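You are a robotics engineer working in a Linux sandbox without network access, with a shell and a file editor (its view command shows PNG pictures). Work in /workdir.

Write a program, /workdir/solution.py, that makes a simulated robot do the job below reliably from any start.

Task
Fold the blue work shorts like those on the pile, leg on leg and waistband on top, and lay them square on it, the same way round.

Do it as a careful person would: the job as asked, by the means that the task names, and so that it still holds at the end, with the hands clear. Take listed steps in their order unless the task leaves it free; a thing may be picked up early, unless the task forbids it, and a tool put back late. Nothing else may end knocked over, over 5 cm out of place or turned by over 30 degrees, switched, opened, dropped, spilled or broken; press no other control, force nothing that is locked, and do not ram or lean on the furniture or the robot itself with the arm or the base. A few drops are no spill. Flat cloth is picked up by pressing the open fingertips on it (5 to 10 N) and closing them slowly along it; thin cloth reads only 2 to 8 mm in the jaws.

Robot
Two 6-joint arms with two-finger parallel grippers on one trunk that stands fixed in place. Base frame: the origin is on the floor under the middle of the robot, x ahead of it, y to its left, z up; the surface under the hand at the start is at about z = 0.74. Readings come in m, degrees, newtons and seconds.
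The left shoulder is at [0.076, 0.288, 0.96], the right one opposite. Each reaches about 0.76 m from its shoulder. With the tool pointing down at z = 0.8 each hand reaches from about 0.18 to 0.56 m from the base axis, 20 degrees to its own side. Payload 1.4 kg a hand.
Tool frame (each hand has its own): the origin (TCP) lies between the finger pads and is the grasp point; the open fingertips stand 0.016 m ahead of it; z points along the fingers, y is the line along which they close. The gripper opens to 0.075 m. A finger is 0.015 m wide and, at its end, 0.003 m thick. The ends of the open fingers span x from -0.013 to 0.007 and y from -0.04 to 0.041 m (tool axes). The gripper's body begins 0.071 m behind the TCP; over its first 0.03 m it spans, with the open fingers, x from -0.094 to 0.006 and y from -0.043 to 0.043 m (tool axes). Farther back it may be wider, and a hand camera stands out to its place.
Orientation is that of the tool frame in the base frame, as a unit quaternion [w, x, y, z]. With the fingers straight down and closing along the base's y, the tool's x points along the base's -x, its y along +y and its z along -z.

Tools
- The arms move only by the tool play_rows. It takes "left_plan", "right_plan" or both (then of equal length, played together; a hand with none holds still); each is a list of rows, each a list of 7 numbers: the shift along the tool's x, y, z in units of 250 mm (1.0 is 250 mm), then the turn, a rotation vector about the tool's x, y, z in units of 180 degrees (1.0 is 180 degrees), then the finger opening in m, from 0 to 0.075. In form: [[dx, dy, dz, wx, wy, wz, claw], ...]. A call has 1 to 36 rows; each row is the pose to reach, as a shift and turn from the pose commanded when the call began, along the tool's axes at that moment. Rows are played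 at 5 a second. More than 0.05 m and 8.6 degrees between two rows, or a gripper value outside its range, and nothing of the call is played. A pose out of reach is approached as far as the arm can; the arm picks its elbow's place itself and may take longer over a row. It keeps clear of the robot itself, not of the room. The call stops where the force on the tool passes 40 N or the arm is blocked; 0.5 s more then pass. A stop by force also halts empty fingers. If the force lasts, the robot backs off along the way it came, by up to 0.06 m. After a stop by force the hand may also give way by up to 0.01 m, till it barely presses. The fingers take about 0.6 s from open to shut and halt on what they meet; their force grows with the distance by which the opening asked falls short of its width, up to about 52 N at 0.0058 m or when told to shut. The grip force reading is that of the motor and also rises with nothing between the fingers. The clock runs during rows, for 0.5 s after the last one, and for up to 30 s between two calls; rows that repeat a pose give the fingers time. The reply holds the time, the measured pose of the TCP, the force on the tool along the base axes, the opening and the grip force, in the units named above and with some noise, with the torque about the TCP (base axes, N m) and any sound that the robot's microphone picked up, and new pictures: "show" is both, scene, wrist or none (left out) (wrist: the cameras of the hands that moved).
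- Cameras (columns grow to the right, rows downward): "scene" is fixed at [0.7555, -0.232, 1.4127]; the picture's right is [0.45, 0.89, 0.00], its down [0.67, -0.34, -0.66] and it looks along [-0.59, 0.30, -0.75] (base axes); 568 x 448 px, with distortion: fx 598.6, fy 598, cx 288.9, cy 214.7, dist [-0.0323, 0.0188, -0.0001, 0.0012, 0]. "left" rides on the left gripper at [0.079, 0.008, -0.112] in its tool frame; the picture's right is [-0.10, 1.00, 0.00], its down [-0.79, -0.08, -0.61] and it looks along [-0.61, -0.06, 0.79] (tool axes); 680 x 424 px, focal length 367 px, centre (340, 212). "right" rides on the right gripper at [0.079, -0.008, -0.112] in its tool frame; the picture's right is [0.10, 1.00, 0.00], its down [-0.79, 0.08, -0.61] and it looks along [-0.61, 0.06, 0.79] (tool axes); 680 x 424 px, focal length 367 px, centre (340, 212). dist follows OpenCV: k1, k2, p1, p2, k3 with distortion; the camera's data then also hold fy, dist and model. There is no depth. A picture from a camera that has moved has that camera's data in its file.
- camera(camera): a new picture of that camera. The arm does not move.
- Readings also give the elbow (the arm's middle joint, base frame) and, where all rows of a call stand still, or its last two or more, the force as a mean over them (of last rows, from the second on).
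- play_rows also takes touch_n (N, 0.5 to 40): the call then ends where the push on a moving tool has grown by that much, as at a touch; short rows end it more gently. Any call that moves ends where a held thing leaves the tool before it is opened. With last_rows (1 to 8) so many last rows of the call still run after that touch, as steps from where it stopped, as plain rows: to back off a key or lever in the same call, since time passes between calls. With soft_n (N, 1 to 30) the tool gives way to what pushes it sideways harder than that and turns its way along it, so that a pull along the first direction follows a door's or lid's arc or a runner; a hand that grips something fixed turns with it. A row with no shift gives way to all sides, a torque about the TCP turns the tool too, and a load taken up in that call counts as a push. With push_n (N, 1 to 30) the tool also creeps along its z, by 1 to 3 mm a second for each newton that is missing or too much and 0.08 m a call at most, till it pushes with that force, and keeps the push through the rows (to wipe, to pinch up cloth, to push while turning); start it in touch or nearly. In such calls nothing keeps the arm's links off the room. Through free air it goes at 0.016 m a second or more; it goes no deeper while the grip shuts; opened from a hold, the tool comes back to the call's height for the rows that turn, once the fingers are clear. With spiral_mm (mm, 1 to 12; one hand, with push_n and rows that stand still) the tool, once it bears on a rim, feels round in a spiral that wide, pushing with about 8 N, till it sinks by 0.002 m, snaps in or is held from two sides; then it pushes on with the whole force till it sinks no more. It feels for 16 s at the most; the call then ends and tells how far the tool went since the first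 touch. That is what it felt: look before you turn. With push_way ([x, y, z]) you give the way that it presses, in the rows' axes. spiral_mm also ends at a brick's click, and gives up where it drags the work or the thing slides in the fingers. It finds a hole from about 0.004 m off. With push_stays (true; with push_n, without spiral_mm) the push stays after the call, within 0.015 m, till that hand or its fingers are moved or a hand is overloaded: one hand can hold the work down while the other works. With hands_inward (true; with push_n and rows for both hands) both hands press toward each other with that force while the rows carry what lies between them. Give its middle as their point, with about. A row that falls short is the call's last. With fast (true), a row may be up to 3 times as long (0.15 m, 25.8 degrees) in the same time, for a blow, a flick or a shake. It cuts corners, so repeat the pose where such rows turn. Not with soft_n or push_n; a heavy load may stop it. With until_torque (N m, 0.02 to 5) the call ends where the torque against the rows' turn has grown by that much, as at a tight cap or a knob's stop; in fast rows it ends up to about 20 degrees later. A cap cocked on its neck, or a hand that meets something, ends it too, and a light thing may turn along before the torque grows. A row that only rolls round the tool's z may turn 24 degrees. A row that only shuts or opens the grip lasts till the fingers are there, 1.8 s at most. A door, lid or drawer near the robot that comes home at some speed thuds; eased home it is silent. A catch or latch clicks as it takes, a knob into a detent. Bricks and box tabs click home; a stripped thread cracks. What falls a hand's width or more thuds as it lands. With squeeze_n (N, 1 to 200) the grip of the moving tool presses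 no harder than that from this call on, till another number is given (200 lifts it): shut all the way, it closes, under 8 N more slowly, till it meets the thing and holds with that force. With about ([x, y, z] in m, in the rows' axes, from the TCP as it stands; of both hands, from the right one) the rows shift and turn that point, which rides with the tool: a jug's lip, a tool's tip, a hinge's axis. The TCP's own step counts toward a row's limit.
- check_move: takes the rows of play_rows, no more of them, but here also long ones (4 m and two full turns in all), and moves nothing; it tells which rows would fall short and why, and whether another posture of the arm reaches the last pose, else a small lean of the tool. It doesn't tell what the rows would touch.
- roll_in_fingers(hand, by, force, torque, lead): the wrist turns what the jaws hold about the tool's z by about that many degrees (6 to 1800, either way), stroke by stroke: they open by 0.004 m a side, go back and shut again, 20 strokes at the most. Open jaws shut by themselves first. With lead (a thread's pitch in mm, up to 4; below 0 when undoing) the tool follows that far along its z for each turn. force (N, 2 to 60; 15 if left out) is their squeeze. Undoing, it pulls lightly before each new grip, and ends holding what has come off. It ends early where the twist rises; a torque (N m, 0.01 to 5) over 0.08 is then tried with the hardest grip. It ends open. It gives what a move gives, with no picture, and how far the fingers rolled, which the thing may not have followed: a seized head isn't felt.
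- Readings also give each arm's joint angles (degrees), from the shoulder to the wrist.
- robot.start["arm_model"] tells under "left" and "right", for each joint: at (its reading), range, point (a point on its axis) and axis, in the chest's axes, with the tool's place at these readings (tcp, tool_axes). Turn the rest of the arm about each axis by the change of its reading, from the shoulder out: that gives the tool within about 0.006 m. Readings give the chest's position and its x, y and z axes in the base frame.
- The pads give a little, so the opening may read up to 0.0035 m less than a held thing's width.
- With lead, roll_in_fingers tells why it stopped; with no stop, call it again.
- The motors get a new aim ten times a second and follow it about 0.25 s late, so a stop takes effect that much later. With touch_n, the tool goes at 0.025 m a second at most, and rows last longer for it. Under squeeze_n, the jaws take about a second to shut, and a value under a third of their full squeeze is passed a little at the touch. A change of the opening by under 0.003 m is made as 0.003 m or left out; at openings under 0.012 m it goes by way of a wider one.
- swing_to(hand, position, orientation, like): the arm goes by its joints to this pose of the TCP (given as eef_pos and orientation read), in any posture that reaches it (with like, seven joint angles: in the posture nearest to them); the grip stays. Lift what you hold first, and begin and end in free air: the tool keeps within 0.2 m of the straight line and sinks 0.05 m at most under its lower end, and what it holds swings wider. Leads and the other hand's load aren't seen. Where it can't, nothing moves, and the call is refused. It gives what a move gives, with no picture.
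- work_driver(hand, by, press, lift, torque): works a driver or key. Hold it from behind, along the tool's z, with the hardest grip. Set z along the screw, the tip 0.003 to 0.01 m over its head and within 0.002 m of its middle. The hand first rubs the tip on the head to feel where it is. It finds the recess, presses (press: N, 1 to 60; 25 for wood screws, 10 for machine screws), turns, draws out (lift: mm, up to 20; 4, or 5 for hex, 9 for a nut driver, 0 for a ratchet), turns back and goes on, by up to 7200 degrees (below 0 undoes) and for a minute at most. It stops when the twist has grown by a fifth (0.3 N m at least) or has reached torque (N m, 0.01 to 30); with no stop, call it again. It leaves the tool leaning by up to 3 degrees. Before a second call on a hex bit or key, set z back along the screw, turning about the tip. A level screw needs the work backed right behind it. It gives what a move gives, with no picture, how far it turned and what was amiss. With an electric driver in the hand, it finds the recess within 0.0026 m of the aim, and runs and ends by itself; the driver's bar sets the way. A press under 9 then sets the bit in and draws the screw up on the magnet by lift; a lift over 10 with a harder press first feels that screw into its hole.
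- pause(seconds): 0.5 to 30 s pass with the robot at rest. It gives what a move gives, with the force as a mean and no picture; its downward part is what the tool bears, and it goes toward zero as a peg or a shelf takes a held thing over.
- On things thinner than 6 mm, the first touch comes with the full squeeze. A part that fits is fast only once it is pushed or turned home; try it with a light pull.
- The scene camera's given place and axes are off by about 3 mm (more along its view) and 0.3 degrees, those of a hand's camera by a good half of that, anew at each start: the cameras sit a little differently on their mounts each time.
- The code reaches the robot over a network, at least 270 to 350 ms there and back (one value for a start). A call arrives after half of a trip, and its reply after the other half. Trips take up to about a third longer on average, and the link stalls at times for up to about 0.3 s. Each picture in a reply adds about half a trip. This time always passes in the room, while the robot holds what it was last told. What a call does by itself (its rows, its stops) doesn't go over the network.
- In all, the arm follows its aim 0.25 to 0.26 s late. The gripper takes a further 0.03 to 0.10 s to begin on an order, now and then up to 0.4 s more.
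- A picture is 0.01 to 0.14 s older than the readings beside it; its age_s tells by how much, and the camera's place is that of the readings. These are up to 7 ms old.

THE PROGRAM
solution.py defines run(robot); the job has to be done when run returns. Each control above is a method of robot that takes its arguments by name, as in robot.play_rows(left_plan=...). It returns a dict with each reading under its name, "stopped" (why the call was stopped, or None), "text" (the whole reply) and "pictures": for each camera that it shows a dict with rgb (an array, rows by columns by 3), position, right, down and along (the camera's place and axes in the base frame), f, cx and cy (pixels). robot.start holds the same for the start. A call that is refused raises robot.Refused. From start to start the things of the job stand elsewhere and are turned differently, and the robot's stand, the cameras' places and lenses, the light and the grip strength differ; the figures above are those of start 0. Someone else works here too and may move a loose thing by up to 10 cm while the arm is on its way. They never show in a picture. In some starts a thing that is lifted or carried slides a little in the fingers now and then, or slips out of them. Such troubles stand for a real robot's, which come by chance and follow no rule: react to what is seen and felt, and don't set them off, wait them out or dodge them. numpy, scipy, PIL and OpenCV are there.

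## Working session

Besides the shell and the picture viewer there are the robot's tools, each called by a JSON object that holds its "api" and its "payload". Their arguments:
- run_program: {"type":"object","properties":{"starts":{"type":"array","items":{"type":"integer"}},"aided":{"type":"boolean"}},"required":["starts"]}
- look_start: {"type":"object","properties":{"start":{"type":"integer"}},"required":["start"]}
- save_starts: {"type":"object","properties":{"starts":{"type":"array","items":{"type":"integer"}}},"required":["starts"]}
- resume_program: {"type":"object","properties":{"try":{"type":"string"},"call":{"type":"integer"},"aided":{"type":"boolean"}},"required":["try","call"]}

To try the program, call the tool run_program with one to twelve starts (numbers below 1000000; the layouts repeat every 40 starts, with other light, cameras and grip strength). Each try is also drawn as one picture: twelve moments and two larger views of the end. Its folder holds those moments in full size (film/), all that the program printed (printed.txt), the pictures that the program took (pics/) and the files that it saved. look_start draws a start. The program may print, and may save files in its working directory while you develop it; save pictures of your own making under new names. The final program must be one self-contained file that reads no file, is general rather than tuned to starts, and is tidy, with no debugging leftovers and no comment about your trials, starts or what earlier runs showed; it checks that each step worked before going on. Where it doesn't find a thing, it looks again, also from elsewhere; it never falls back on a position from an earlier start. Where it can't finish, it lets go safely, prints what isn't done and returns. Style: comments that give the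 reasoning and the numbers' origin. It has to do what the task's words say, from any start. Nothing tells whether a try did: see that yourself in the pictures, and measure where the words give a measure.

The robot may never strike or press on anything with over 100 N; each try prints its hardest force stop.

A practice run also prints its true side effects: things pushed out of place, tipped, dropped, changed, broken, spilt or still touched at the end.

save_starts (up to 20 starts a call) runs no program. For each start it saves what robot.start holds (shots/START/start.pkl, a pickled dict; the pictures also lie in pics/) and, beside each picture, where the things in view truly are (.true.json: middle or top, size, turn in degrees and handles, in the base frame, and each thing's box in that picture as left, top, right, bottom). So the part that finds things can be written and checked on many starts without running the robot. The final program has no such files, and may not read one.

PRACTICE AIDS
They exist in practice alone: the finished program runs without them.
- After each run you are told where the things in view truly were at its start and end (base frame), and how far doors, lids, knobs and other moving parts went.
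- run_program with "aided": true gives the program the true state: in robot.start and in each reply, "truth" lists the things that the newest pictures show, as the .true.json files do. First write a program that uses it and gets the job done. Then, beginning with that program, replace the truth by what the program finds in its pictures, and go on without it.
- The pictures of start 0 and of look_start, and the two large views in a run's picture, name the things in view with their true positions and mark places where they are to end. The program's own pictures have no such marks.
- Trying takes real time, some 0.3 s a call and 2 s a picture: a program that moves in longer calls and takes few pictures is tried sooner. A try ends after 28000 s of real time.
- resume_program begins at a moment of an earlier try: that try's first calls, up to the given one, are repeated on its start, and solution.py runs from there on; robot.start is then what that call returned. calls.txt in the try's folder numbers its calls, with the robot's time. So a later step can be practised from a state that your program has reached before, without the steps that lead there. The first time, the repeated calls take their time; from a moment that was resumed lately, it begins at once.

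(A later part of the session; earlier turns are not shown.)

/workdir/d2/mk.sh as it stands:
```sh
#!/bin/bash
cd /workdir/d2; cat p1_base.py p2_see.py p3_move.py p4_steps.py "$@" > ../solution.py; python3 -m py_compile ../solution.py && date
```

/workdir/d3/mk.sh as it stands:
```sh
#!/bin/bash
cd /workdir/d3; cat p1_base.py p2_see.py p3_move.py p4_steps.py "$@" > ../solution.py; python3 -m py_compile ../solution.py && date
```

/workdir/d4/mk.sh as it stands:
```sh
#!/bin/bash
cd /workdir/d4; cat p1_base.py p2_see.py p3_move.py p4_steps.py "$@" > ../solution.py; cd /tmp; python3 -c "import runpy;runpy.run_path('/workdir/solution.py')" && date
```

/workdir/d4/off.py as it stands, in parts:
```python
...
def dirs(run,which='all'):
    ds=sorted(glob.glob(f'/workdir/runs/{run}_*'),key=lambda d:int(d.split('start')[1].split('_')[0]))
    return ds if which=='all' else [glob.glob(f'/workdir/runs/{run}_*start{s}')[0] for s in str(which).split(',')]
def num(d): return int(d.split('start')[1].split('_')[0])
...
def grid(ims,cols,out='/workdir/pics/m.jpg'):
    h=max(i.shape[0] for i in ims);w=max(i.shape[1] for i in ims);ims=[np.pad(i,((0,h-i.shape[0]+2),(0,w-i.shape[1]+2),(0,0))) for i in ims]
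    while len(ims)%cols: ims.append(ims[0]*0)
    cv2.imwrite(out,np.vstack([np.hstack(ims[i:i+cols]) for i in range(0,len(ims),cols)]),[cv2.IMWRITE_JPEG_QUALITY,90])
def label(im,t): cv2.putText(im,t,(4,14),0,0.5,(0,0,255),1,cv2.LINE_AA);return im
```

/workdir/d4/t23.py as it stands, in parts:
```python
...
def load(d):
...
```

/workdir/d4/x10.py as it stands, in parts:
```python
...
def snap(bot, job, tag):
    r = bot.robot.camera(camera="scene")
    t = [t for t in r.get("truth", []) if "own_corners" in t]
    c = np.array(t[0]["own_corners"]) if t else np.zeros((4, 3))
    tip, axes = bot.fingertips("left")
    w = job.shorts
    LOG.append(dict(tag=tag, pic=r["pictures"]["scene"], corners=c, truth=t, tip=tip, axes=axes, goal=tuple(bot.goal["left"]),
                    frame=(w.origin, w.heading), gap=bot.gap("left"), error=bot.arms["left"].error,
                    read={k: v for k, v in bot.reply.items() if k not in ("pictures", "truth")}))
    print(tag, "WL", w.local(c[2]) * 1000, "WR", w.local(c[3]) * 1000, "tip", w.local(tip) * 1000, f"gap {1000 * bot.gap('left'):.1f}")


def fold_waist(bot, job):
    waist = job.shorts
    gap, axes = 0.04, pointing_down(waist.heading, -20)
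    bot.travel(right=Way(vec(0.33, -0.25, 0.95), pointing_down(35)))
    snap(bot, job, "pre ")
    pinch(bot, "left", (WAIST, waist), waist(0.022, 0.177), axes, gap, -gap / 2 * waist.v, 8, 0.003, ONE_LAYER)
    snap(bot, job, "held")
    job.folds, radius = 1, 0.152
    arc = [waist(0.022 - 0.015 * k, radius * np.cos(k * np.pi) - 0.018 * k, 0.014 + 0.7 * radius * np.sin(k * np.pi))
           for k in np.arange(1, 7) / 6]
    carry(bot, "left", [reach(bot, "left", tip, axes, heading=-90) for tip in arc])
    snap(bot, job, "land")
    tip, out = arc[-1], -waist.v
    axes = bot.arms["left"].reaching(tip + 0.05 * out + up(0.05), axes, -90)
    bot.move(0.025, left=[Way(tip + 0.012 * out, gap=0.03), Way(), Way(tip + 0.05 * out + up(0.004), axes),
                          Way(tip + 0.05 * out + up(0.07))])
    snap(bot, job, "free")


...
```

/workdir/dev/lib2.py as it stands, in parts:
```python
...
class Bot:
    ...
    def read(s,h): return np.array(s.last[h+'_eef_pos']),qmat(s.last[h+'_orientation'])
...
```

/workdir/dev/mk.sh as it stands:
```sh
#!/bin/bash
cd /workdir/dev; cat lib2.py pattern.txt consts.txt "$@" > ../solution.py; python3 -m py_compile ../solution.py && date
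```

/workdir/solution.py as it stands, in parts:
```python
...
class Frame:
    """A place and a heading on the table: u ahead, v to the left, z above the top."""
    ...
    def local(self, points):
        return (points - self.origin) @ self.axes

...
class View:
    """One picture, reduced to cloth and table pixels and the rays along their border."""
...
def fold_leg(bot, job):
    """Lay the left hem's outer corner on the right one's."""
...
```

{"api": "run_program", "payload": {"starts": [1148,1149,1150,1137,1139,1145,1152,1132,1133,1153,1143,1146], "aided": true}}

```text
start 1148: the program ran to its end; ended at 43 s after 17 calls; force stops 0; side effects: none; picture: runs/060_start1148/film.png
truly, at the start (base frame, m): blue work shorts middle [0.476, -0.05, 0.743], its own corners (two of the hem, then the upper outer ends) [[0.735, -0.35, 0.746], [0.691, 0.283, 0.746], [0.221, 0.131, 0.747], [0.249, -0.261, 0.751]], the middle of its top edge [0.235, -0.067, 0.742], 100% lying open; folded blue shorts middle [0.436, -0.575, 0.764], turned -91.0 degrees; folded blue shorts middle [0.416, -0.574, 0.748], turned -94.0 degrees
truly, at the end (base frame, m): blue work shorts middle [0.401, 0.115, 0.745], its own corners (two of the hem, then the upper outer ends) [[0.676, -0.115, 0.744], [0.379, 0.434, 0.743], [0.208, -0.001, 0.763], [0.205, -0.026, 0.749]], the middle of its top edge [0.189, 0.167, 0.742], 72% lying open; folded blue shorts middle [0.436, -0.575, 0.764], turned -91.0 degrees; folded blue shorts middle [0.416, -0.574, 0.748], turned -94.0 degrees
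pre  WL [  5.5 193.    5. ] WR [   4.1 -200.7   10. ] tip [ 30.2 158.7 228. ] gap 0.0
held WL [  6.6 162.9  39. ] WR [  -6.4 -194.    10. ] tip [ 21.9 159.3  34.4] gap 3.0
land WL [  -6.3 -161.    20. ] WR [  -7.8 -198.9    9. ] tip [   9.7 -165.4   17.6] gap 3.0
free WL [  -3.3 -176.2   23. ] WR [  -7.9 -200.9    9. ] tip [   8.1 -217.1   78.2] gap 30.0

start 1149: the program ran to its end; ended at 43 s after 17 calls; force stops 0; side effects: none; picture: runs/060_start1149/film.png
truly, at the start (base frame, m): blue work shorts middle [0.476, -0.05, 0.743], its own corners (two of the hem, then the upper outer ends) [[0.735, -0.35, 0.746], [0.691, 0.283, 0.746], [0.221, 0.131, 0.747], [0.249, -0.261, 0.751]], the middle of its top edge [0.235, -0.067, 0.742], 100% lying open; folded blue shorts middle [0.417, -0.55, 0.764], turned -81.0 degrees; folded blue shorts middle [0.4, -0.549, 0.748], turned -84.0 degrees
truly, at the end (base frame, m): blue work shorts middle [0.4, 0.111, 0.746], its own corners (two of the hem, then the upper outer ends) [[0.676, -0.116, 0.744], [0.362, 0.431, 0.742], [0.218, -0.02, 0.766], [0.208, -0.031, 0.748]], the middle of its top edge [0.19, 0.16, 0.75], 72% lying open; folded blue shorts middle [0.417, -0.55, 0.764], turned -81.0 degrees; folded blue shorts middle [0.4, -0.549, 0.748], turned -84.0 degrees
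pre  WL [  5.1 192.1   5. ] WR [   4.4 -202.7   10. ] tip [ 28.4 160.1 230.3] gap 0.0
held WL [  5. 158.  36.] WR [  -8.2 -194.8   10. ] tip [ 21.4 158.   34. ] gap 3.7
land WL [  -5. -160.   18.] WR [  -9.4 -198.8    9. ] tip [   9.3 -166.2   18. ] gap 3.7
free WL [   4.9 -194.7   26. ] WR [  -5.8 -205.     8. ] tip [   8.6 -216.9   79. ] gap 29.9

start 1150: the program ran to its end; ended at 41 s after 17 calls; force stops 0; side effects: none; picture: runs/060_start1150/film.png
truly, at the start (base frame, m): blue work shorts middle [0.426, 0.0, 0.743], its own corners (two of the hem, then the upper outer ends) [[0.685, -0.3, 0.746], [0.641, 0.333, 0.746], [0.171, 0.181, 0.747], [0.199, -0.211, 0.751]], the middle of its top edge [0.185, -0.017, 0.742], 100% lying open; folded blue shorts middle [0.401, -0.491, 0.764], turned -96.0 degrees; folded blue shorts middle [0.382, -0.483, 0.748], turned -98.0 degrees
truly, at the end (base frame, m): blue work shorts middle [0.399, 0.106, 0.746], its own corners (two of the hem, then the upper outer ends) [[0.677, -0.116, 0.744], [0.374, 0.422, 0.743], [0.211, -0.024, 0.767], [0.206, -0.037, 0.748]], the middle of its top edge [0.183, 0.153, 0.748], 71% lying open; folded blue shorts middle [0.401, -0.491, 0.764], turned -96.0 degrees; folded blue shorts middle [0.382, -0.483, 0.748], turned -98.0 degrees
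pre  WL [  4.4 192.6   5. ] WR [   3.7 -201.1   10. ] tip [ 43.3 167.5 229.9] gap 0.0
held WL [  8.3 159.1  37. ] WR [  -6.8 -195.    10. ] tip [ 22.6 158.1  34.6] gap 8.0
land WL [  -4.7 -162.1   17. ] WR [  -7. -197.    9.] tip [   8.2 -163.9   16.5] gap 8.0
free WL [   2.7 -189.9   27. ] WR [  -3.5 -202.4    8. ] tip [   9.6 -217.2   80.6] gap 30.0

start 1137: the program ran to its end; ended at 42 s after 17 calls; force stops 0; side effects: none; picture: runs/060_start1137/film.png
truly, at the start (base frame, m): blue work shorts middle [0.426, 0.0, 0.743], its own corners (two of the hem, then the upper outer ends) [[0.685, -0.3, 0.746], [0.641, 0.333, 0.746], [0.171, 0.181, 0.747], [0.199, -0.211, 0.751]], the middle of its top edge [0.185, -0.017, 0.742], 100% lying open; folded blue shorts middle [0.381, -0.518, 0.764], turned -84.0 degrees; folded blue shorts middle [0.363, -0.518, 0.748], turned -86.0 degrees
truly, at the end (base frame, m): blue work shorts middle [0.392, 0.102, 0.745], its own corners (two of the hem, then the upper outer ends) [[0.675, -0.118, 0.743], [0.344, 0.42, 0.742], [0.211, -0.035, 0.769], [0.207, -0.047, 0.748]], the middle of its top edge [0.178, 0.141, 0.752], 72% lying open; folded blue shorts middle [0.381, -0.518, 0.764], turned -84.0 degrees; folded blue shorts middle [0.363, -0.518, 0.748], turned -86.0 degrees
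pre  WL [  6.5 194.6   5. ] WR [   1. -199.   10.] tip [ 45.6 169.7 228.5] gap 0.0
held WL [  5.5 165.5  40. ] WR [  -6.8 -196.2    9. ] tip [ 22.7 159.   33.7] gap 4.6
land WL [ -11.5 -154.4   23. ] WR [  -8.6 -204.     9. ] tip [   6.4 -164.2   18.8] gap 4.2
free WL [   1. -199.   29.] WR [  -4.3 -210.5    8. ] tip [   8.6 -216.9   78.1] gap 30.1

start 1139: the program ran to its end; ended at 43 s after 17 calls; force stops 0; side effects: none; picture: runs/060_start1139/film.png
truly, at the start (base frame, m): blue work shorts middle [0.476, -0.1, 0.743], its own corners (two of the hem, then the upper outer ends) [[0.735, -0.4, 0.746], [0.691, 0.233, 0.746], [0.221, 0.081, 0.747], [0.249, -0.311, 0.751]], the middle of its top edge [0.235, -0.117, 0.742], 100% lying open
truly, at the end (base frame, m): blue work shorts middle [0.405, 0.112, 0.746], its own corners (two of the hem, then the upper outer ends) [[0.641, -0.134, 0.743], [0.378, 0.433, 0.743], [0.223, -0.009, 0.763], [0.221, -0.037, 0.749]], the middle of its top edge [0.193, 0.154, 0.742], 69% lying open; folded blue shorts middle [0.466, -0.62, 0.764], turned -109.0 degrees; folded blue shorts middle [0.458, -0.604, 0.748], turned -112.0 degrees
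pre  WL [  6.  193.1   5. ] WR [   3.7 -199.9   10. ] tip [ 29.4 168.3 229.1] gap 0.0
held WL [  5.4 159.   37. ] WR [  -6.8 -194.8   10. ] tip [ 21.2 158.1  34.3] gap 3.0
land WL [  -4.2 -161.9   20. ] WR [  -8.7 -202.6   10. ] tip [  10.2 -163.2   16.6] gap 3.0
free WL [  -3.6 -175.    23. ] WR [  -8.7 -202.6    9. ] tip [   7.6 -218.3   80.5] gap 29.9

start 1145: the program ran to its end; ended at 42 s after 17 calls; force stops 0; side effects: none; picture: runs/060_start1145/film.png
truly, at the start (base frame, m): blue work shorts middle [0.426, 0.0, 0.743], its own corners (two of the hem, then the upper outer ends) [[0.685, -0.3, 0.746], [0.641, 0.333, 0.746], [0.171, 0.181, 0.747], [0.199, -0.211, 0.751]], the middle of its top edge [0.185, -0.017, 0.742], 100% lying open
truly, at the end (base frame, m): blue work shorts middle [0.398, 0.11, 0.745], its own corners (two of the hem, then the upper outer ends) [[0.668, -0.122, 0.744], [0.376, 0.428, 0.743], [0.204, -0.011, 0.768], [0.2, -0.025, 0.748]], the middle of its top edge [0.185, 0.165, 0.747], 72% lying open; folded blue shorts middle [0.454, -0.515, 0.764], turned -112.0 degrees; folded blue shorts middle [0.449, -0.497, 0.748], turned -114.0 degrees
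pre  WL [  4.8 194.5   5. ] WR [   4.4 -198.9   10. ] tip [ 32.  161.2 229.5] gap 0.0
held WL [  3.2 158.5  33. ] WR [  -7.3 -191.4   10. ] tip [ 22.2 157.4  34.4] gap 7.7
land WL [  -8.  -163.3   15. ] WR [  -7.5 -196.4    9. ] tip [   9.7 -166.5   16.3] gap 7.8
free WL [  -1.  -185.6   28. ] WR [  -5.6 -199.5    8. ] tip [   9.4 -217.4   81.2] gap 29.8

start 1152: the program ran to its end; ended at 42 s after 17 calls; force stops 0; side effects: none; picture: runs/060_start1152/film.png
truly, at the start (base frame, m): blue work shorts middle [0.426, 0.1, 0.743], its own corners (two of the hem, then the upper outer ends) [[0.685, -0.2, 0.746], [0.641, 0.433, 0.746], [0.171, 0.281, 0.747], [0.199, -0.111, 0.751]], the middle of its top edge [0.185, 0.083, 0.742], 100% lying open; folded blue shorts middle [0.403, -0.397, 0.764], turned -91.0 degrees; folded blue shorts middle [0.383, -0.397, 0.748], turned -94.0 degrees
truly, at the end (base frame, m): blue work shorts middle [0.397, 0.102, 0.746], its own corners (two of the hem, then the upper outer ends) [[0.674, -0.124, 0.744], [0.377, 0.414, 0.743], [0.2, -0.024, 0.773], [0.195, -0.02, 0.747]], the middle of its top edge [0.187, 0.16, 0.759], 71% lying open; folded blue shorts middle [0.403, -0.397, 0.764], turned -91.0 degrees; folded blue shorts middle [0.383, -0.397, 0.748], turned -94.0 degrees
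pre  WL [  3.7 196.5   5. ] WR [   4.1 -197.3   10. ] tip [ 38.4 161.2 229.1] gap 0.0
held WL [  7.5 159.2  27. ] WR [  -6.3 -187.6   10. ] tip [ 22.8 158.   33.6] gap 4.8
land WL [  -7.  -165.6   11. ] WR [  -7.5 -190.6    8. ] tip [   8.7 -165.9   16.3] gap 5.0
free WL [  -1.9 -196.9   33. ] WR [  -6.6 -192.6    7. ] tip [   8.  -216.7   79.2] gap 29.7

start 1132: the program ran to its end; ended at 42 s after 17 calls; force stops 0; side effects: none; picture: runs/060_start1132/film.png
truly, at the start (base frame, m): blue work shorts middle [0.426, 0.05, 0.743], its own corners (two of the hem, then the upper outer ends) [[0.685, -0.25, 0.746], [0.641, 0.383, 0.746], [0.171, 0.231, 0.747], [0.199, -0.161, 0.751]], the middle of its top edge [0.185, 0.033, 0.742], 100% lying open
truly, at the end (base frame, m): blue work shorts middle [0.398, 0.105, 0.746], its own corners (two of the hem, then the upper outer ends) [[0.679, -0.115, 0.744], [0.37, 0.419, 0.742], [0.206, -0.025, 0.772], [0.203, -0.029, 0.747]], the middle of its top edge [0.184, 0.156, 0.754], 71% lying open; folded blue shorts middle [0.393, -0.484, 0.764], turned -71.0 degrees; folded blue shorts middle [0.37, -0.479, 0.748], turned -74.0 degrees
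pre  WL [  2.1 196.9   5. ] WR [   3.4 -196.7   10. ] tip [ 42.5 165.4 229.6] gap 0.0
held WL [  7.1 161.3  26. ] WR [  -7.  -188.8   10. ] tip [ 22.7 158.7  34.4] gap 6.7
land WL [  -8.5 -159.5    9. ] WR [  -8.2 -191.7    9. ] tip [   9.5 -166.1   16.7] gap 6.9
free WL [  -2.3 -192.2   32. ] WR [  -5.6 -195.9    7. ] tip [   8.2 -217.9   80. ] gap 30.0

start 1133: the program ran to its end; ended at 42 s after 17 calls; force stops 0; side effects: none; picture: runs/060_start1133/film.png
truly, at the start (base frame, m): blue work shorts middle [0.426, 0.0, 0.743], its own corners (two of the hem, then the upper outer ends) [[0.685, -0.3, 0.746], [0.641, 0.333, 0.746], [0.171, 0.181, 0.747], [0.199, -0.211, 0.751]], the middle of its top edge [0.185, -0.017, 0.742], 100% lying open; folded blue shorts middle [0.4, -0.506, 0.764], turned -89.0 degrees; folded blue shorts middle [0.38, -0.509, 0.748], turned -92.0 degrees
truly, at the end (base frame, m): blue work shorts middle [0.398, 0.1, 0.746], its own corners (two of the hem, then the upper outer ends) [[0.68, -0.114, 0.744], [0.366, 0.411, 0.742], [0.214, -0.038, 0.773], [0.206, -0.042, 0.748]], the middle of its top edge [0.181, 0.141, 0.755], 70% lying open; folded blue shorts middle [0.4, -0.506, 0.764], turned -89.0 degrees; folded blue shorts middle [0.38, -0.509, 0.748], turned -92.0 degrees
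pre  WL [  0.9 196.2   5. ] WR [   1.8 -197.8   10. ] tip [ 42.3 172.1 227.8] gap 0.0
held WL [  6.3 158.5  31. ] WR [  -9.6 -190.6   10. ] tip [ 22.8 157.6  34.9] gap 5.0
land WL [  -5.9 -162.9   13. ] WR [ -10.1 -196.6   10. ] tip [  10.3 -165.5   15.9] gap 5.0
free WL [   0.6 -199.7   33. ] WR [  -7.7 -202.9    8. ] tip [   8.7 -218.1   79.7] gap 30.0

start 1153: the program ran to its end; ended at 41 s after 17 calls; force stops 0; side effects: none; picture: runs/060_start1153/film.png
truly, at the start (base frame, m): blue work shorts middle [0.426, 0.0, 0.743], its own corners (two of the hem, then the upper outer ends) [[0.685, -0.3, 0.746], [0.641, 0.333, 0.746], [0.171, 0.181, 0.747], [0.199, -0.211, 0.751]], the middle of its top edge [0.185, -0.017, 0.742], 100% lying open
truly, at the end (base frame, m): blue work shorts middle [0.397, 0.108, 0.746], its own corners (two of the hem, then the upper outer ends) [[0.67, -0.123, 0.744], [0.364, 0.424, 0.742], [0.213, -0.021, 0.77], [0.196, -0.015, 0.748]], the middle of its top edge [0.192, 0.163, 0.759], 71% lying open; folded blue shorts middle [0.336, -0.47, 0.764], turned -88.0 degrees; folded blue shorts middle [0.317, -0.472, 0.748], turned -91.0 degrees
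pre  WL [  4.8 195.4   5. ] WR [   3.3 -198.9   10. ] tip [ 27.6 158.8 230. ] gap 0.0
held WL [  9.4 162.2  29. ] WR [  -9.3 -187.4   10. ] tip [ 21.5 158.1  34.7] gap 4.6
land WL [  -1.1 -159.7   10. ] WR [ -10.3 -188.3    9. ] tip [   9.5 -166.4   16.5] gap 4.6
free WL [   6.3 -197.    30. ] WR [ -10.4 -190.3    8. ] tip [   8.  -217.    79.9] gap 30.4

start 1143: the program ran to its end; ended at 42 s after 17 calls; force stops 0; side effects: none; picture: runs/060_start1143/film.png
truly, at the start (base frame, m): blue work shorts middle [0.426, 0.0, 0.743], its own corners (two of the hem, then the upper outer ends) [[0.685, -0.3, 0.746], [0.641, 0.333, 0.746], [0.171, 0.181, 0.747], [0.199, -0.211, 0.751]], the middle of its top edge [0.185, -0.017, 0.742], 100% lying open
truly, at the end (base frame, m): blue work shorts middle [0.399, 0.112, 0.746], its own corners (two of the hem, then the upper outer ends) [[0.672, -0.118, 0.744], [0.363, 0.429, 0.743], [0.212, -0.016, 0.763], [0.203, -0.019, 0.748]], the middle of its top edge [0.193, 0.169, 0.751], 71% lying open; folded blue shorts middle [0.407, -0.531, 0.764], turned -90.0 degrees; folded blue shorts middle [0.387, -0.532, 0.748], turned -93.0 degrees
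pre  WL [  6.4 196.    5. ] WR [   4.1 -197.6   10. ] tip [ 32.9 158.4 229.5] gap 0.0
held WL [  9.2 160.8  41. ] WR [  -6.5 -189.9   10. ] tip [ 22.2 158.3  35.1] gap 7.5
land WL [  -2.8 -162.1   20. ] WR [  -6.5 -189.9    9. ] tip [   9.  -166.1   15. ] gap 7.5
free WL [   3.5 -190.5   23. ] WR [  -5.7 -193.     8. ] tip [   7.6 -216.7   79.1] gap 29.5

start 1146: the program ran to its end; ended at 41 s after 17 calls; force stops 0; side effects: none; picture: runs/060_start1146/film.png
truly, at the start (base frame, m): blue work shorts middle [0.426, 0.0, 0.743], its own corners (two of the hem, then the upper outer ends) [[0.685, -0.3, 0.746], [0.641, 0.333, 0.746], [0.171, 0.181, 0.747], [0.199, -0.211, 0.751]], the middle of its top edge [0.185, -0.017, 0.742], 100% lying open; folded blue shorts middle [0.401, -0.494, 0.764], turned -97.0 degrees; folded blue shorts middle [0.383, -0.486, 0.748], turned -99.0 degrees
truly, at the end (base frame, m): blue work shorts middle [0.394, 0.1, 0.746], its own corners (two of the hem, then the upper outer ends) [[0.675, -0.116, 0.744], [0.365, 0.415, 0.742], [0.211, -0.036, 0.773], [0.203, -0.043, 0.748]], the middle of its top edge [0.177, 0.14, 0.756], 71% lying open; folded blue shorts middle [0.401, -0.494, 0.764], turned -97.0 degrees; folded blue shorts middle [0.383, -0.486, 0.748], turned -99.0 degrees
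pre  WL [  2.3 194.9   5. ] WR [   2.1 -199.8   10. ] tip [ 48.  171.1 229. ] gap 0.0
held WL [  5.  158.5  30. ] WR [  -9.3 -192.7    9. ] tip [ 23.5 158.8  32.9] gap 4.6
land WL [  -6.6 -163.8   14. ] WR [  -9.9 -198.7   10. ] tip [   9.3 -164.9   16.2] gap 4.6
free WL [   3.1 -199.9   33. ] WR [  -5.5 -206.1    8. ] tip [   8.2 -216.9   79.9] gap 29.7
```

```bash
cd /workdir/d4; cp old12/solution_056.py ../solution.py; cat > t61.py <<'E'
from off import *
mis={1132:-9,1133:-2,1134:10,1135:-1,1136:9,1139:20,1140:8,1141:4,1142:7,1144:2,1145:-12,1147:4,1137:21,1138:4,1143:8,1146:8,1148:26,1149:26,1150:27,1151:10,1152:-12,1153:-2,1154:11,1155:3}
ims=[]
for d in sorted(dirs(sys.argv[1]),key=lambda d:mis.get(num(d),0)):
    L=pickle.load(open(d+'/w.pkl','rb'))
    for e in L[1:]:
        v=View(e['pic']);w=Frame(*e['frame']);c=w(0.04,0.15,0.01) if e['tag']=='held' else w(0.05,-0.12,0.01)
        s=(c-v.position)@v.axes.T;uv=s[:2]/s[2]*v.focal+v.centre;k=2.6
        M=np.array([[k,0,200-k*uv[0]],[0,k,130-k*uv[1]]])
        ims.append(label(cv2.warpAffine(np.ascontiguousarray(e['pic']['rgb'][:,:,::-1]),M,(400,260),flags=cv2.INTER_CUBIC),f"{num(d)} {mis.get(num(d))} {e['tag']}"))
grid(ims,6)
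E
python3 t61.py 060
```

```text
(no output)
```

View /workdir/pics/m.jpg

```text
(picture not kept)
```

```bash
cd /workdir/d4; python3 - <<'E'
s=open('x10.py').read()
s=s.replace("waist(0.022, 0.177)","waist(0.022, 0.173)").replace("1, 0.152","1, 0.148").replace("- 0.018 * k","- 0.014 * k")
s=s.replace("    fold_waist(bot, job)\n    pickle","    fold_waist(bot, job)\n    waist = job.shorts\n    fold_leg(bot, job)\n    job.shorts = waist\n    snap(bot, job, 'leg ')\n    pickle")
s=s.replace('"tip", w.local(tip) * 1000,','"HL-HR", (c[1] - c[0]) @ w.axes * 1000,')
open('x11.py','w').write(s)
E
./mk.sh x11.py; tail -32 ../solution.py
```

```text
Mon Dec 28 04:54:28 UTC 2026
    print(tag, "WL", w.local(c[2]) * 1000, "WR", w.local(c[3]) * 1000, "HL-HR", (c[1] - c[0]) @ w.axes * 1000, f"gap {1000 * bot.gap('left'):.1f}")


def fold_waist(bot, job):
    waist = job.shorts
    gap, axes = 0.04, pointing_down(waist.heading, -20)
    bot.travel(right=Way(vec(0.33, -0.25, 0.95), pointing_down(35)))
    snap(bot, job, "pre ")
    pinch(bot, "left", (WAIST, waist), waist(0.022, 0.173), axes, gap, -gap / 2 * waist.v, 8, 0.003, ONE_LAYER)
    snap(bot, job, "held")
    job.folds, radius = 1, 0.148
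    arc = [waist(0.022 - 0.015 * k, radius * np.cos(k * np.pi) - 0.014 * k, 0.014 + 0.7 * radius * np.sin(k * np.pi))
           for k in np.arange(1, 7) / 6]
    carry(bot, "left", [reach(bot, "left", tip, axes, heading=-90) for tip in arc])
    snap(bot, job, "land")
    tip, out = arc[-1], -waist.v
    axes = bot.arms["left"].reaching(tip + 0.05 * out + up(0.05), axes, -90)
    bot.move(0.025, left=[Way(tip + 0.012 * out, gap=0.03), Way(), Way(tip + 0.05 * out + up(0.004), axes),
                          Way(tip + 0.05 * out + up(0.07))])
    snap(bot, job, "free")


def run(robot):
    bot, job = Bot(robot), Job()
    survey(bot, job)
    slide_to_left_hand(bot, job)
    fold_waist(bot, job)
    waist = job.shorts
    fold_leg(bot, job)
    job.shorts = waist
    snap(bot, job, 'leg ')
    pickle.dump(LOG, open("w.pkl", "wb"))
```

{"api": "run_program", "payload": {"starts": [1148,1149,1150,1137,1139,1145,1152,1132,1133,1153,1143,1146], "aided": true}}

```text
start 1148: the program ran to its end; ended at 77 s after 27 calls; force stops 0; side effects: none; picture: runs/061_start1148/film.png
truly, at the start (base frame, m): blue work shorts middle [0.476, -0.05, 0.743], its own corners (two of the hem, then the upper outer ends) [[0.735, -0.35, 0.746], [0.691, 0.283, 0.746], [0.221, 0.131, 0.747], [0.249, -0.261, 0.751]], the middle of its top edge [0.235, -0.067, 0.742], 100% lying open; folded blue shorts middle [0.436, -0.575, 0.764], turned -91.0 degrees; folded blue shorts middle [0.416, -0.574, 0.748], turned -94.0 degrees
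truly, at the end (base frame, m): blue work shorts middle [0.447, 0.042, 0.746], its own corners (two of the hem, then the upper outer ends) [[0.684, -0.131, 0.743], [0.678, -0.083, 0.77], [0.221, -0.016, 0.769], [0.208, -0.019, 0.748]], the middle of its top edge [0.204, 0.169, 0.754], 50% lying open
pre  WL [  5.2 193.3   5. ] WR [   4.1 -200.3   10. ] HL-HR [ -8.2 637.5  -2. ] gap 0.0
held WL [ 10.5 162.9  29. ] WR [  -9.4 -190.5    9. ] HL-HR [ -8.1 638.5  -2. ] gap 4.8
land WL [  -3.  -147.8   11. ] WR [ -10.5 -191.4    9. ] HL-HR [-276.6  567.4   -1. ] gap 4.8
free WL [  -2.3 -188.9   30. ] WR [  -7.7 -195.6    7. ] HL-HR [-285.9  561.9   -2. ] gap 29.7
leg  WL [  10.4 -193.6   29. ] WR [  -2.7 -195.9    8. ] HL-HR [-3.3 48.3 27. ] gap 0.0

start 1149: the program ran to its end; ended at 75 s after 28 calls; force stops 0; side effects: none; picture: runs/061_start1149/film.png
truly, at the start (base frame, m): blue work shorts middle [0.476, -0.05, 0.743], its own corners (two of the hem, then the upper outer ends) [[0.735, -0.35, 0.746], [0.691, 0.283, 0.746], [0.221, 0.131, 0.747], [0.249, -0.261, 0.751]], the middle of its top edge [0.235, -0.067, 0.742], 100% lying open; folded blue shorts middle [0.417, -0.55, 0.764], turned -81.0 degrees; folded blue shorts middle [0.4, -0.549, 0.748], turned -84.0 degrees
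truly, at the end (base frame, m): blue work shorts middle [0.442, 0.038, 0.746], its own corners (two of the hem, then the upper outer ends) [[0.689, -0.126, 0.743], [0.676, -0.075, 0.769], [0.224, -0.028, 0.771], [0.206, -0.042, 0.749]], the middle of its top edge [0.192, 0.15, 0.75], 52% lying open; folded blue shorts middle [0.417, -0.55, 0.764], turned -81.0 degrees
pre  WL [  2.7 192.4   5. ] WR [   3.4 -201.5   10. ] HL-HR [ 50.  621.5  -2. ] gap 0.0
held WL [  5.3 155.8  29. ] WR [ -12.7 -192.5    9. ] HL-HR [ 36.  630.2  -1. ] gap 4.8
land WL [  -4.6 -151.2   11. ] WR [ -13.1 -196.5   10. ] HL-HR [-209.4  583.4    0. ] gap 4.8
free WL [   3.2 -186.4   32. ] WR [  -9.9 -202.9    8. ] HL-HR [-226.8  573.4   -1. ] gap 29.9
leg  WL [   6.  -187.8   31. ] WR [ -13.5 -199.5    9. ] HL-HR [-6.8 52.2 26. ] gap 0.0

start 1150: the program ran to its end; ended at 74 s after 27 calls; force stops 0; side effects: none; picture: runs/061_start1150/film.png
truly, at the start (base frame, m): blue work shorts middle [0.426, 0.0, 0.743], its own corners (two of the hem, then the upper outer ends) [[0.685, -0.3, 0.746], [0.641, 0.333, 0.746], [0.171, 0.181, 0.747], [0.199, -0.211, 0.751]], the middle of its top edge [0.185, -0.017, 0.742], 100% lying open; folded blue shorts middle [0.401, -0.491, 0.764], turned -96.0 degrees; folded blue shorts middle [0.382, -0.483, 0.748], turned -98.0 degrees
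truly, at the end (base frame, m): blue work shorts middle [0.444, 0.041, 0.745], its own corners (two of the hem, then the upper outer ends) [[0.691, -0.122, 0.743], [0.681, -0.068, 0.77], [0.22, -0.022, 0.772], [0.206, -0.034, 0.748]], the middle of its top edge [0.196, 0.158, 0.749], 51% lying open; folded blue shorts middle [0.401, -0.491, 0.764], turned -96.0 degrees; folded blue shorts middle [0.382, -0.483, 0.748], turned -98.0 degrees
pre  WL [  3.4 192.9   5. ] WR [   3.1 -200.8   10. ] HL-HR [ 26.9 616.1  -2. ] gap 0.0
held WL [  6.1 157.5  28. ] WR [  -9.2 -192.6   10. ] HL-HR [ 15.6 624.2  -2. ] gap 5.5
land WL [  -6.3 -150.7    9. ] WR [  -9.4 -194.6    9. ] HL-HR [-235.8  577.2   -1. ] gap 5.7
free WL [  -0.2 -182.4   31. ] WR [  -6.7 -198.9    8. ] HL-HR [-250.7  568.5   -2. ] gap 29.7
leg  WL [  12.3 -188.6   32. ] WR [  -2.8 -199.2    8. ] HL-HR [-5.  54.7 27. ] gap 0.0

start 1137: the program ran to its end; ended at 75 s after 27 calls; force stops 0; side effects: none; picture: runs/061_start1137/film.png
truly, at the start (base frame, m): blue work shorts middle [0.426, 0.0, 0.743], its own corners (two of the hem, then the upper outer ends) [[0.685, -0.3, 0.746], [0.641, 0.333, 0.746], [0.171, 0.181, 0.747], [0.199, -0.211, 0.751]], the middle of its top edge [0.185, -0.017, 0.742], 100% lying open; folded blue shorts middle [0.381, -0.518, 0.764], turned -84.0 degrees; folded blue shorts middle [0.363, -0.518, 0.748], turned -86.0 degrees
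truly, at the end (base frame, m): blue work shorts middle [0.432, 0.044, 0.745], its own corners (two of the hem, then the upper outer ends) [[0.677, -0.121, 0.743], [0.677, -0.089, 0.764], [0.206, -0.026, 0.768], [0.2, -0.036, 0.748]], the middle of its top edge [0.181, 0.156, 0.75], 51% lying open; folded blue shorts middle [0.381, -0.518, 0.764], turned -84.0 degrees; folded blue shorts middle [0.363, -0.518, 0.748], turned -86.0 degrees
pre  WL [  6.4 195.5   5. ] WR [   1.3 -199.    10. ] HL-HR [ 35.8 615.6  -2. ] gap 0.0
held WL [  6.4 156.3  31. ] WR [ -10.  -191.8    9. ] HL-HR [ 20.8 626.1  -2. ] gap 4.8
land WL [  -9.1 -152.7   13. ] WR [ -11.4 -195.7    9. ] HL-HR [-233.6  576.7   -1. ] gap 4.8
free WL [  -3.5 -186.4   29. ] WR [  -8.8 -199.     8. ] HL-HR [-250.6  567.4   -2. ] gap 29.8
leg  WL [  -1.8 -189.6   28. ] WR [  -8.8 -199.     8. ] HL-HR [ 3.3 31.8 21. ] gap 0.0

start 1139: the program ran to its end; ended at 81 s after 27 calls; force stops 0; side effects: none; picture: runs/061_start1139/film.png
truly, at the start (base frame, m): blue work shorts middle [0.476, -0.1, 0.743], its own corners (two of the hem, then the upper outer ends) [[0.735, -0.4, 0.746], [0.691, 0.233, 0.746], [0.221, 0.081, 0.747], [0.249, -0.311, 0.751]], the middle of its top edge [0.235, -0.117, 0.742], 100% lying open
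truly, at the end (base frame, m): blue work shorts middle [0.441, 0.042, 0.746], its own corners (two of the hem, then the upper outer ends) [[0.67, -0.136, 0.743], [0.664, -0.079, 0.769], [0.223, -0.015, 0.77], [0.208, -0.024, 0.748]], the middle of its top edge [0.199, 0.165, 0.751], 50% lying open
pre  WL [  5.8 193.4   5. ] WR [   2.7 -199.9   10. ] HL-HR [ 37.4 652.3  -2. ] gap 0.0
held WL [ 10.6 157.8  29. ] WR [ -10.6 -190.7   10. ] HL-HR [ 36.5 653.3  -1. ] gap 4.6
land WL [  -0.1 -152.5   11. ] WR [ -11.8 -193.6    9. ] HL-HR [-212.9  592.4    0. ] gap 4.6
free WL [   2.  -184.8   31. ] WR [ -10.  -195.8    8. ] HL-HR [-227.8  583.7   -1. ] gap 30.6
leg  WL [   3.  -184.9   30. ] WR [ -12.7 -192.5    8. ] HL-HR [-0.9 57.3 26. ] gap 0.0

start 1145: the program ran to its end; ended at 76 s after 27 calls; force stops 0; side effects: none; picture: runs/061_start1145/film.png
truly, at the start (base frame, m): blue work shorts middle [0.426, 0.0, 0.743], its own corners (two of the hem, then the upper outer ends) [[0.685, -0.3, 0.746], [0.641, 0.333, 0.746], [0.171, 0.181, 0.747], [0.199, -0.211, 0.751]], the middle of its top edge [0.185, -0.017, 0.742], 100% lying open
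truly, at the end (base frame, m): blue work shorts middle [0.444, 0.041, 0.745], its own corners (two of the hem, then the upper outer ends) [[0.684, -0.131, 0.743], [0.675, -0.085, 0.772], [0.217, -0.011, 0.774], [0.205, -0.024, 0.749]], the middle of its top edge [0.201, 0.168, 0.747], 51% lying open; folded blue shorts middle [0.454, -0.515, 0.764], turned -112.0 degrees; folded blue shorts middle [0.449, -0.497, 0.748], turned -114.0 degrees
pre  WL [  4.7 194.1   5. ] WR [   4.2 -198.4   10. ] HL-HR [ -4.2 639.   -2. ] gap 0.0
held WL [  4.3 167.1  28. ] WR [  -6.5 -190.8   10. ] HL-HR [ -4.2 639.   -2. ] gap 7.5
land WL [  -8.1 -143.7   11. ] WR [  -7.7 -194.8    9. ] HL-HR [-251.7  575.2   -1. ] gap 7.7
free WL [  -9.3 -167.7   31. ] WR [  -5.8 -197.9    9. ] HL-HR [-251.7  575.2   -1. ] gap 29.6
leg  WL [  10.8 -184.7   34. ] WR [  -1.8 -197.1    9. ] HL-HR [-6.7 46.4 29. ] gap 0.0

start 1152: the program ran to its end; ended at 74 s after 28 calls; force stops 0; side effects: none; picture: runs/061_start1152/film.png
truly, at the start (base frame, m): blue work shorts middle [0.426, 0.1, 0.743], its own corners (two of the hem, then the upper outer ends) [[0.685, -0.2, 0.746], [0.641, 0.433, 0.746], [0.171, 0.281, 0.747], [0.199, -0.111, 0.751]], the middle of its top edge [0.185, 0.083, 0.742], 100% lying open; folded blue shorts middle [0.403, -0.397, 0.764], turned -91.0 degrees; folded blue shorts middle [0.383, -0.397, 0.748], turned -94.0 degrees
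truly, at the end (base frame, m): blue work shorts middle [0.448, 0.036, 0.745], its own corners (two of the hem, then the upper outer ends) [[0.686, -0.138, 0.743], [0.682, -0.097, 0.774], [0.217, -0.013, 0.774], [0.208, -0.025, 0.748]], the middle of its top edge [0.204, 0.165, 0.751], 52% lying open; folded blue shorts middle [0.403, -0.397, 0.764], turned -91.0 degrees; folded blue shorts middle [0.383, -0.397, 0.748], turned -94.0 degrees
pre  WL [  3.4 196.3   5. ] WR [   3.8 -197.4   10. ] HL-HR [ 19.8 628.9  -3. ] gap 0.0
held WL [  5.7 168.1  28. ] WR [  -6.7 -188.8   10. ] HL-HR [  6.3 638.8  -3. ] gap 6.7
land WL [  -8.1 -144.6   12. ] WR [  -7.8 -189.7    9. ] HL-HR [-245.9  575.8   -1. ] gap 6.7
free WL [  -9.6 -169.6   27. ] WR [  -4.1 -195.     8. ] HL-HR [-248.   573.9   -2. ] gap 29.7
leg  WL [  16.4 -188.2   34. ] WR [   6.7 -199.6    8. ] HL-HR [-1.5 41.2 31. ] gap 0.0

start 1132: the program ran to its end; ended at 77 s after 27 calls; force stops 0; side effects: none; picture: runs/061_start1132/film.png
truly, at the start (base frame, m): blue work shorts middle [0.426, 0.05, 0.743], its own corners (two of the hem, then the upper outer ends) [[0.685, -0.25, 0.746], [0.641, 0.383, 0.746], [0.171, 0.231, 0.747], [0.199, -0.161, 0.751]], the middle of its top edge [0.185, 0.033, 0.742], 100% lying open
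truly, at the end (base frame, m): blue work shorts middle [0.44, 0.045, 0.745], its own corners (two of the hem, then the upper outer ends) [[0.688, -0.118, 0.744], [0.672, -0.064, 0.771], [0.213, -0.016, 0.774], [0.203, -0.027, 0.749]], the middle of its top edge [0.192, 0.164, 0.748], 51% lying open; folded blue shorts middle [0.393, -0.484, 0.764], turned -71.0 degrees; folded blue shorts middle [0.37, -0.479, 0.748], turned -74.0 degrees
pre  WL [  1.9 196.4   5. ] WR [   3.1 -197.1   10. ] HL-HR [ 20.2 628.6  -2. ] gap 0.0
held WL [  1.2 164.4  29. ] WR [  -9.2 -188.    10. ] HL-HR [  9.7 635.5  -2. ] gap 8.0
land WL [ -12.5 -145.6   13. ] WR [  -9.4 -191.     9. ] HL-HR [-242.4  575.    -1. ] gap 8.0
free WL [ -12.4 -167.7   30. ] WR [  -6.7 -194.3    8. ] HL-HR [-244.5  574.2   -2. ] gap 30.0
leg  WL [   6.2 -184.3   34. ] WR [  -4.7 -194.4    9. ] HL-HR [-11.3  55.2  27. ] gap 0.0

start 1133: the program ran to its end; ended at 77 s after 27 calls; force stops 0; side effects: none; picture: runs/061_start1133/film.png
truly, at the start (base frame, m): blue work shorts middle [0.426, 0.0, 0.743], its own corners (two of the hem, then the upper outer ends) [[0.685, -0.3, 0.746], [0.641, 0.333, 0.746], [0.171, 0.181, 0.747], [0.199, -0.211, 0.751]], the middle of its top edge [0.185, -0.017, 0.742], 100% lying open; folded blue shorts middle [0.4, -0.506, 0.764], turned -89.0 degrees; folded blue shorts middle [0.38, -0.509, 0.748], turned -92.0 degrees
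truly, at the end (base frame, m): blue work shorts middle [0.449, 0.042, 0.745], its own corners (two of the hem, then the upper outer ends) [[0.69, -0.127, 0.743], [0.681, -0.073, 0.776], [0.224, -0.012, 0.772], [0.208, -0.025, 0.749]], the middle of its top edge [0.204, 0.167, 0.749], 52% lying open; folded blue shorts middle [0.4, -0.506, 0.764], turned -89.0 degrees; folded blue shorts middle [0.38, -0.509, 0.748], turned -92.0 degrees
pre  WL [  3.2 194.2   5. ] WR [   2.5 -197.5   10. ] HL-HR [ -0.7 640.3  -2. ] gap 0.0
held WL [  3.5 167.1  31. ] WR [  -9.  -189.8   10. ] HL-HR [  0.3 640.3  -2. ] gap 7.0
land WL [  -6.1 -143.9   12. ] WR [  -9.2 -192.8    9. ] HL-HR [-246.3  574.6   -1. ] gap 7.0
free WL [  -7.5 -165.8   28. ] WR [  -7.3 -194.9    9. ] HL-HR [-246.3  574.6   -1. ] gap 30.1
leg  WL [  13.5 -183.2   32. ] WR [  -3.3 -195.1    9. ] HL-HR [-5.6 54.5 33. ] gap 0.0

start 1153: the program ran to its end; ended at 75 s after 27 calls; force stops 0; side effects: none; picture: runs/061_start1153/film.png
truly, at the start (base frame, m): blue work shorts middle [0.426, 0.0, 0.743], its own corners (two of the hem, then the upper outer ends) [[0.685, -0.3, 0.746], [0.641, 0.333, 0.746], [0.171, 0.181, 0.747], [0.199, -0.211, 0.751]], the middle of its top edge [0.185, -0.017, 0.742], 100% lying open
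truly, at the end (base frame, m): blue work shorts middle [0.444, 0.04, 0.746], its own corners (two of the hem, then the upper outer ends) [[0.68, -0.132, 0.744], [0.679, -0.083, 0.77], [0.22, -0.017, 0.771], [0.204, -0.024, 0.748]], the middle of its top edge [0.2, 0.166, 0.751], 51% lying open; folded blue shorts middle [0.336, -0.47, 0.764], turned -88.0 degrees; folded blue shorts middle [0.317, -0.472, 0.748], turned -91.0 degrees
pre  WL [  4.9 194.8   5. ] WR [   3.  -198.5   10. ] HL-HR [ -5.1 640.   -2. ] gap 0.0
held WL [  6.2 158.7  27. ] WR [  -6.7 -192.1   10. ] HL-HR [ -5.1 640.   -2. ] gap 4.2
land WL [  -3.6 -148.2   10. ] WR [  -8. -197.    9.] HL-HR [-249.4  576.7   -1. ] gap 4.2
free WL [  -0.3 -183.4   31. ] WR [  -6.1 -200.1    8. ] HL-HR [-261.8  569.3   -2. ] gap 30.4
leg  WL [  12.3 -192.    31. ] WR [  -4.  -198.2    8. ] HL-HR [ 1.4 49.  26. ] gap 0.0

start 1143: the program ran to its end; ended at 76 s after 27 calls; force stops 0; side effects: none; picture: runs/061_start1143/film.png
truly, at the start (base frame, m): blue work shorts middle [0.426, 0.0, 0.743], its own corners (two of the hem, then the upper outer ends) [[0.685, -0.3, 0.746], [0.641, 0.333, 0.746], [0.171, 0.181, 0.747], [0.199, -0.211, 0.751]], the middle of its top edge [0.185, -0.017, 0.742], 100% lying open
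truly, at the end (base frame, m): blue work shorts middle [0.44, 0.049, 0.745], its own corners (two of the hem, then the upper outer ends) [[0.682, -0.119, 0.743], [0.682, -0.081, 0.765], [0.212, -0.01, 0.773], [0.205, -0.024, 0.748]], the middle of its top edge [0.193, 0.169, 0.747], 51% lying open; folded blue shorts middle [0.407, -0.531, 0.764], turned -90.0 degrees; folded blue shorts middle [0.387, -0.532, 0.748], turned -93.0 degrees
pre  WL [  7.4 195.8   5. ] WR [   4.7 -197.8   10. ] HL-HR [ -1.  638.3  -2. ] gap 0.0
held WL [  5.5 165.9  29. ] WR [  -5.9 -190.1   10. ] HL-HR [ -1.  638.3  -2. ] gap 7.5
land WL [  -6.9 -143.     9. ] WR [  -7.  -193.1    9. ] HL-HR [-247.3  577.6   -1. ] gap 6.3
free WL [  -5.9 -175.1   28. ] WR [  -4.4 -198.2    8. ] HL-HR [-256.7  571.2   -1. ] gap 30.2
leg  WL [   3.6 -183.7   33. ] WR [  -4.3 -197.2    8. ] HL-HR [ 2.4 37.9 22. ] gap 0.0

start 1146: the program ran to its end; ended at 76 s after 27 calls; force stops 0; side effects: none; picture: runs/061_start1146/film.png
truly, at the start (base frame, m): blue work shorts middle [0.426, 0.0, 0.743], its own corners (two of the hem, then the upper outer ends) [[0.685, -0.3, 0.746], [0.641, 0.333, 0.746], [0.171, 0.181, 0.747], [0.199, -0.211, 0.751]], the middle of its top edge [0.185, -0.017, 0.742], 100% lying open; folded blue shorts middle [0.401, -0.494, 0.764], turned -97.0 degrees; folded blue shorts middle [0.383, -0.486, 0.748], turned -99.0 degrees
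truly, at the end (base frame, m): blue work shorts middle [0.448, 0.037, 0.745], its own corners (two of the hem, then the upper outer ends) [[0.691, -0.128, 0.743], [0.687, -0.076, 0.775], [0.225, -0.018, 0.773], [0.209, -0.036, 0.748]], the middle of its top edge [0.2, 0.156, 0.75], 52% lying open; folded blue shorts middle [0.401, -0.494, 0.764], turned -97.0 degrees; folded blue shorts middle [0.383, -0.486, 0.748], turned -99.0 degrees
pre  WL [  1.6 194.2   5. ] WR [   2.6 -200.5   10. ] HL-HR [ 24.5 618.3  -2. ] gap 0.0
held WL [  3. 155.  27.] WR [  -6.8 -193.6    9. ] HL-HR [ 10.4 628.7  -2. ] gap 6.2
land WL [  -7.2 -153.4   10. ] WR [  -8.2 -197.5    9. ] HL-HR [-241.   570.4   -1. ] gap 6.2
free WL [  -7.3 -165.4   27. ] WR [  -8.4 -199.5    9. ] HL-HR [-242.   570.5   -1. ] gap 30.4
leg  WL [  19.2 -183.9   33. ] WR [   1.6 -200.4    8. ] HL-HR [ 0.8 52.1 32. ] gap 0.0
```

```bash
cd /workdir/d4; cp old12/solution_056.py ../solution.py; cat > t62.py <<'E'
from off import *
ims=[]
for run,which in (('061','all'),('059','1152,1153,1143,1151'),('058','1132,1145')):
  for d in dirs(run,which):
    f=sorted(glob.glob(d+'/pics/*_right.png'))[7];im=cv2.imread(f)
    b=im.astype(np.float32);b=((b[...,0]-b[...,2])/(b[...,0]+b[...,2]+8)>0.2).astype(np.uint8);b=cv2.morphologyEx(b,cv2.MORPH_OPEN,np.ones((5,5)))
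    b[:,620:]=0;b[330:]=0;y,x=np.nonzero(b[:,430:]);x0=x.max()+430;y0=y[x>x.max()-30].min();k=3.2
    M=np.array([[k,0,370-k*x0],[0,k,50-k*y0]])
    ims.append(label(cv2.warpAffine(im,M,(400,330),flags=cv2.INTER_CUBIC),f'{run} {num(d)}'))
grid(ims,6)
E
python3 t62.py
```

```text
(no output)
```

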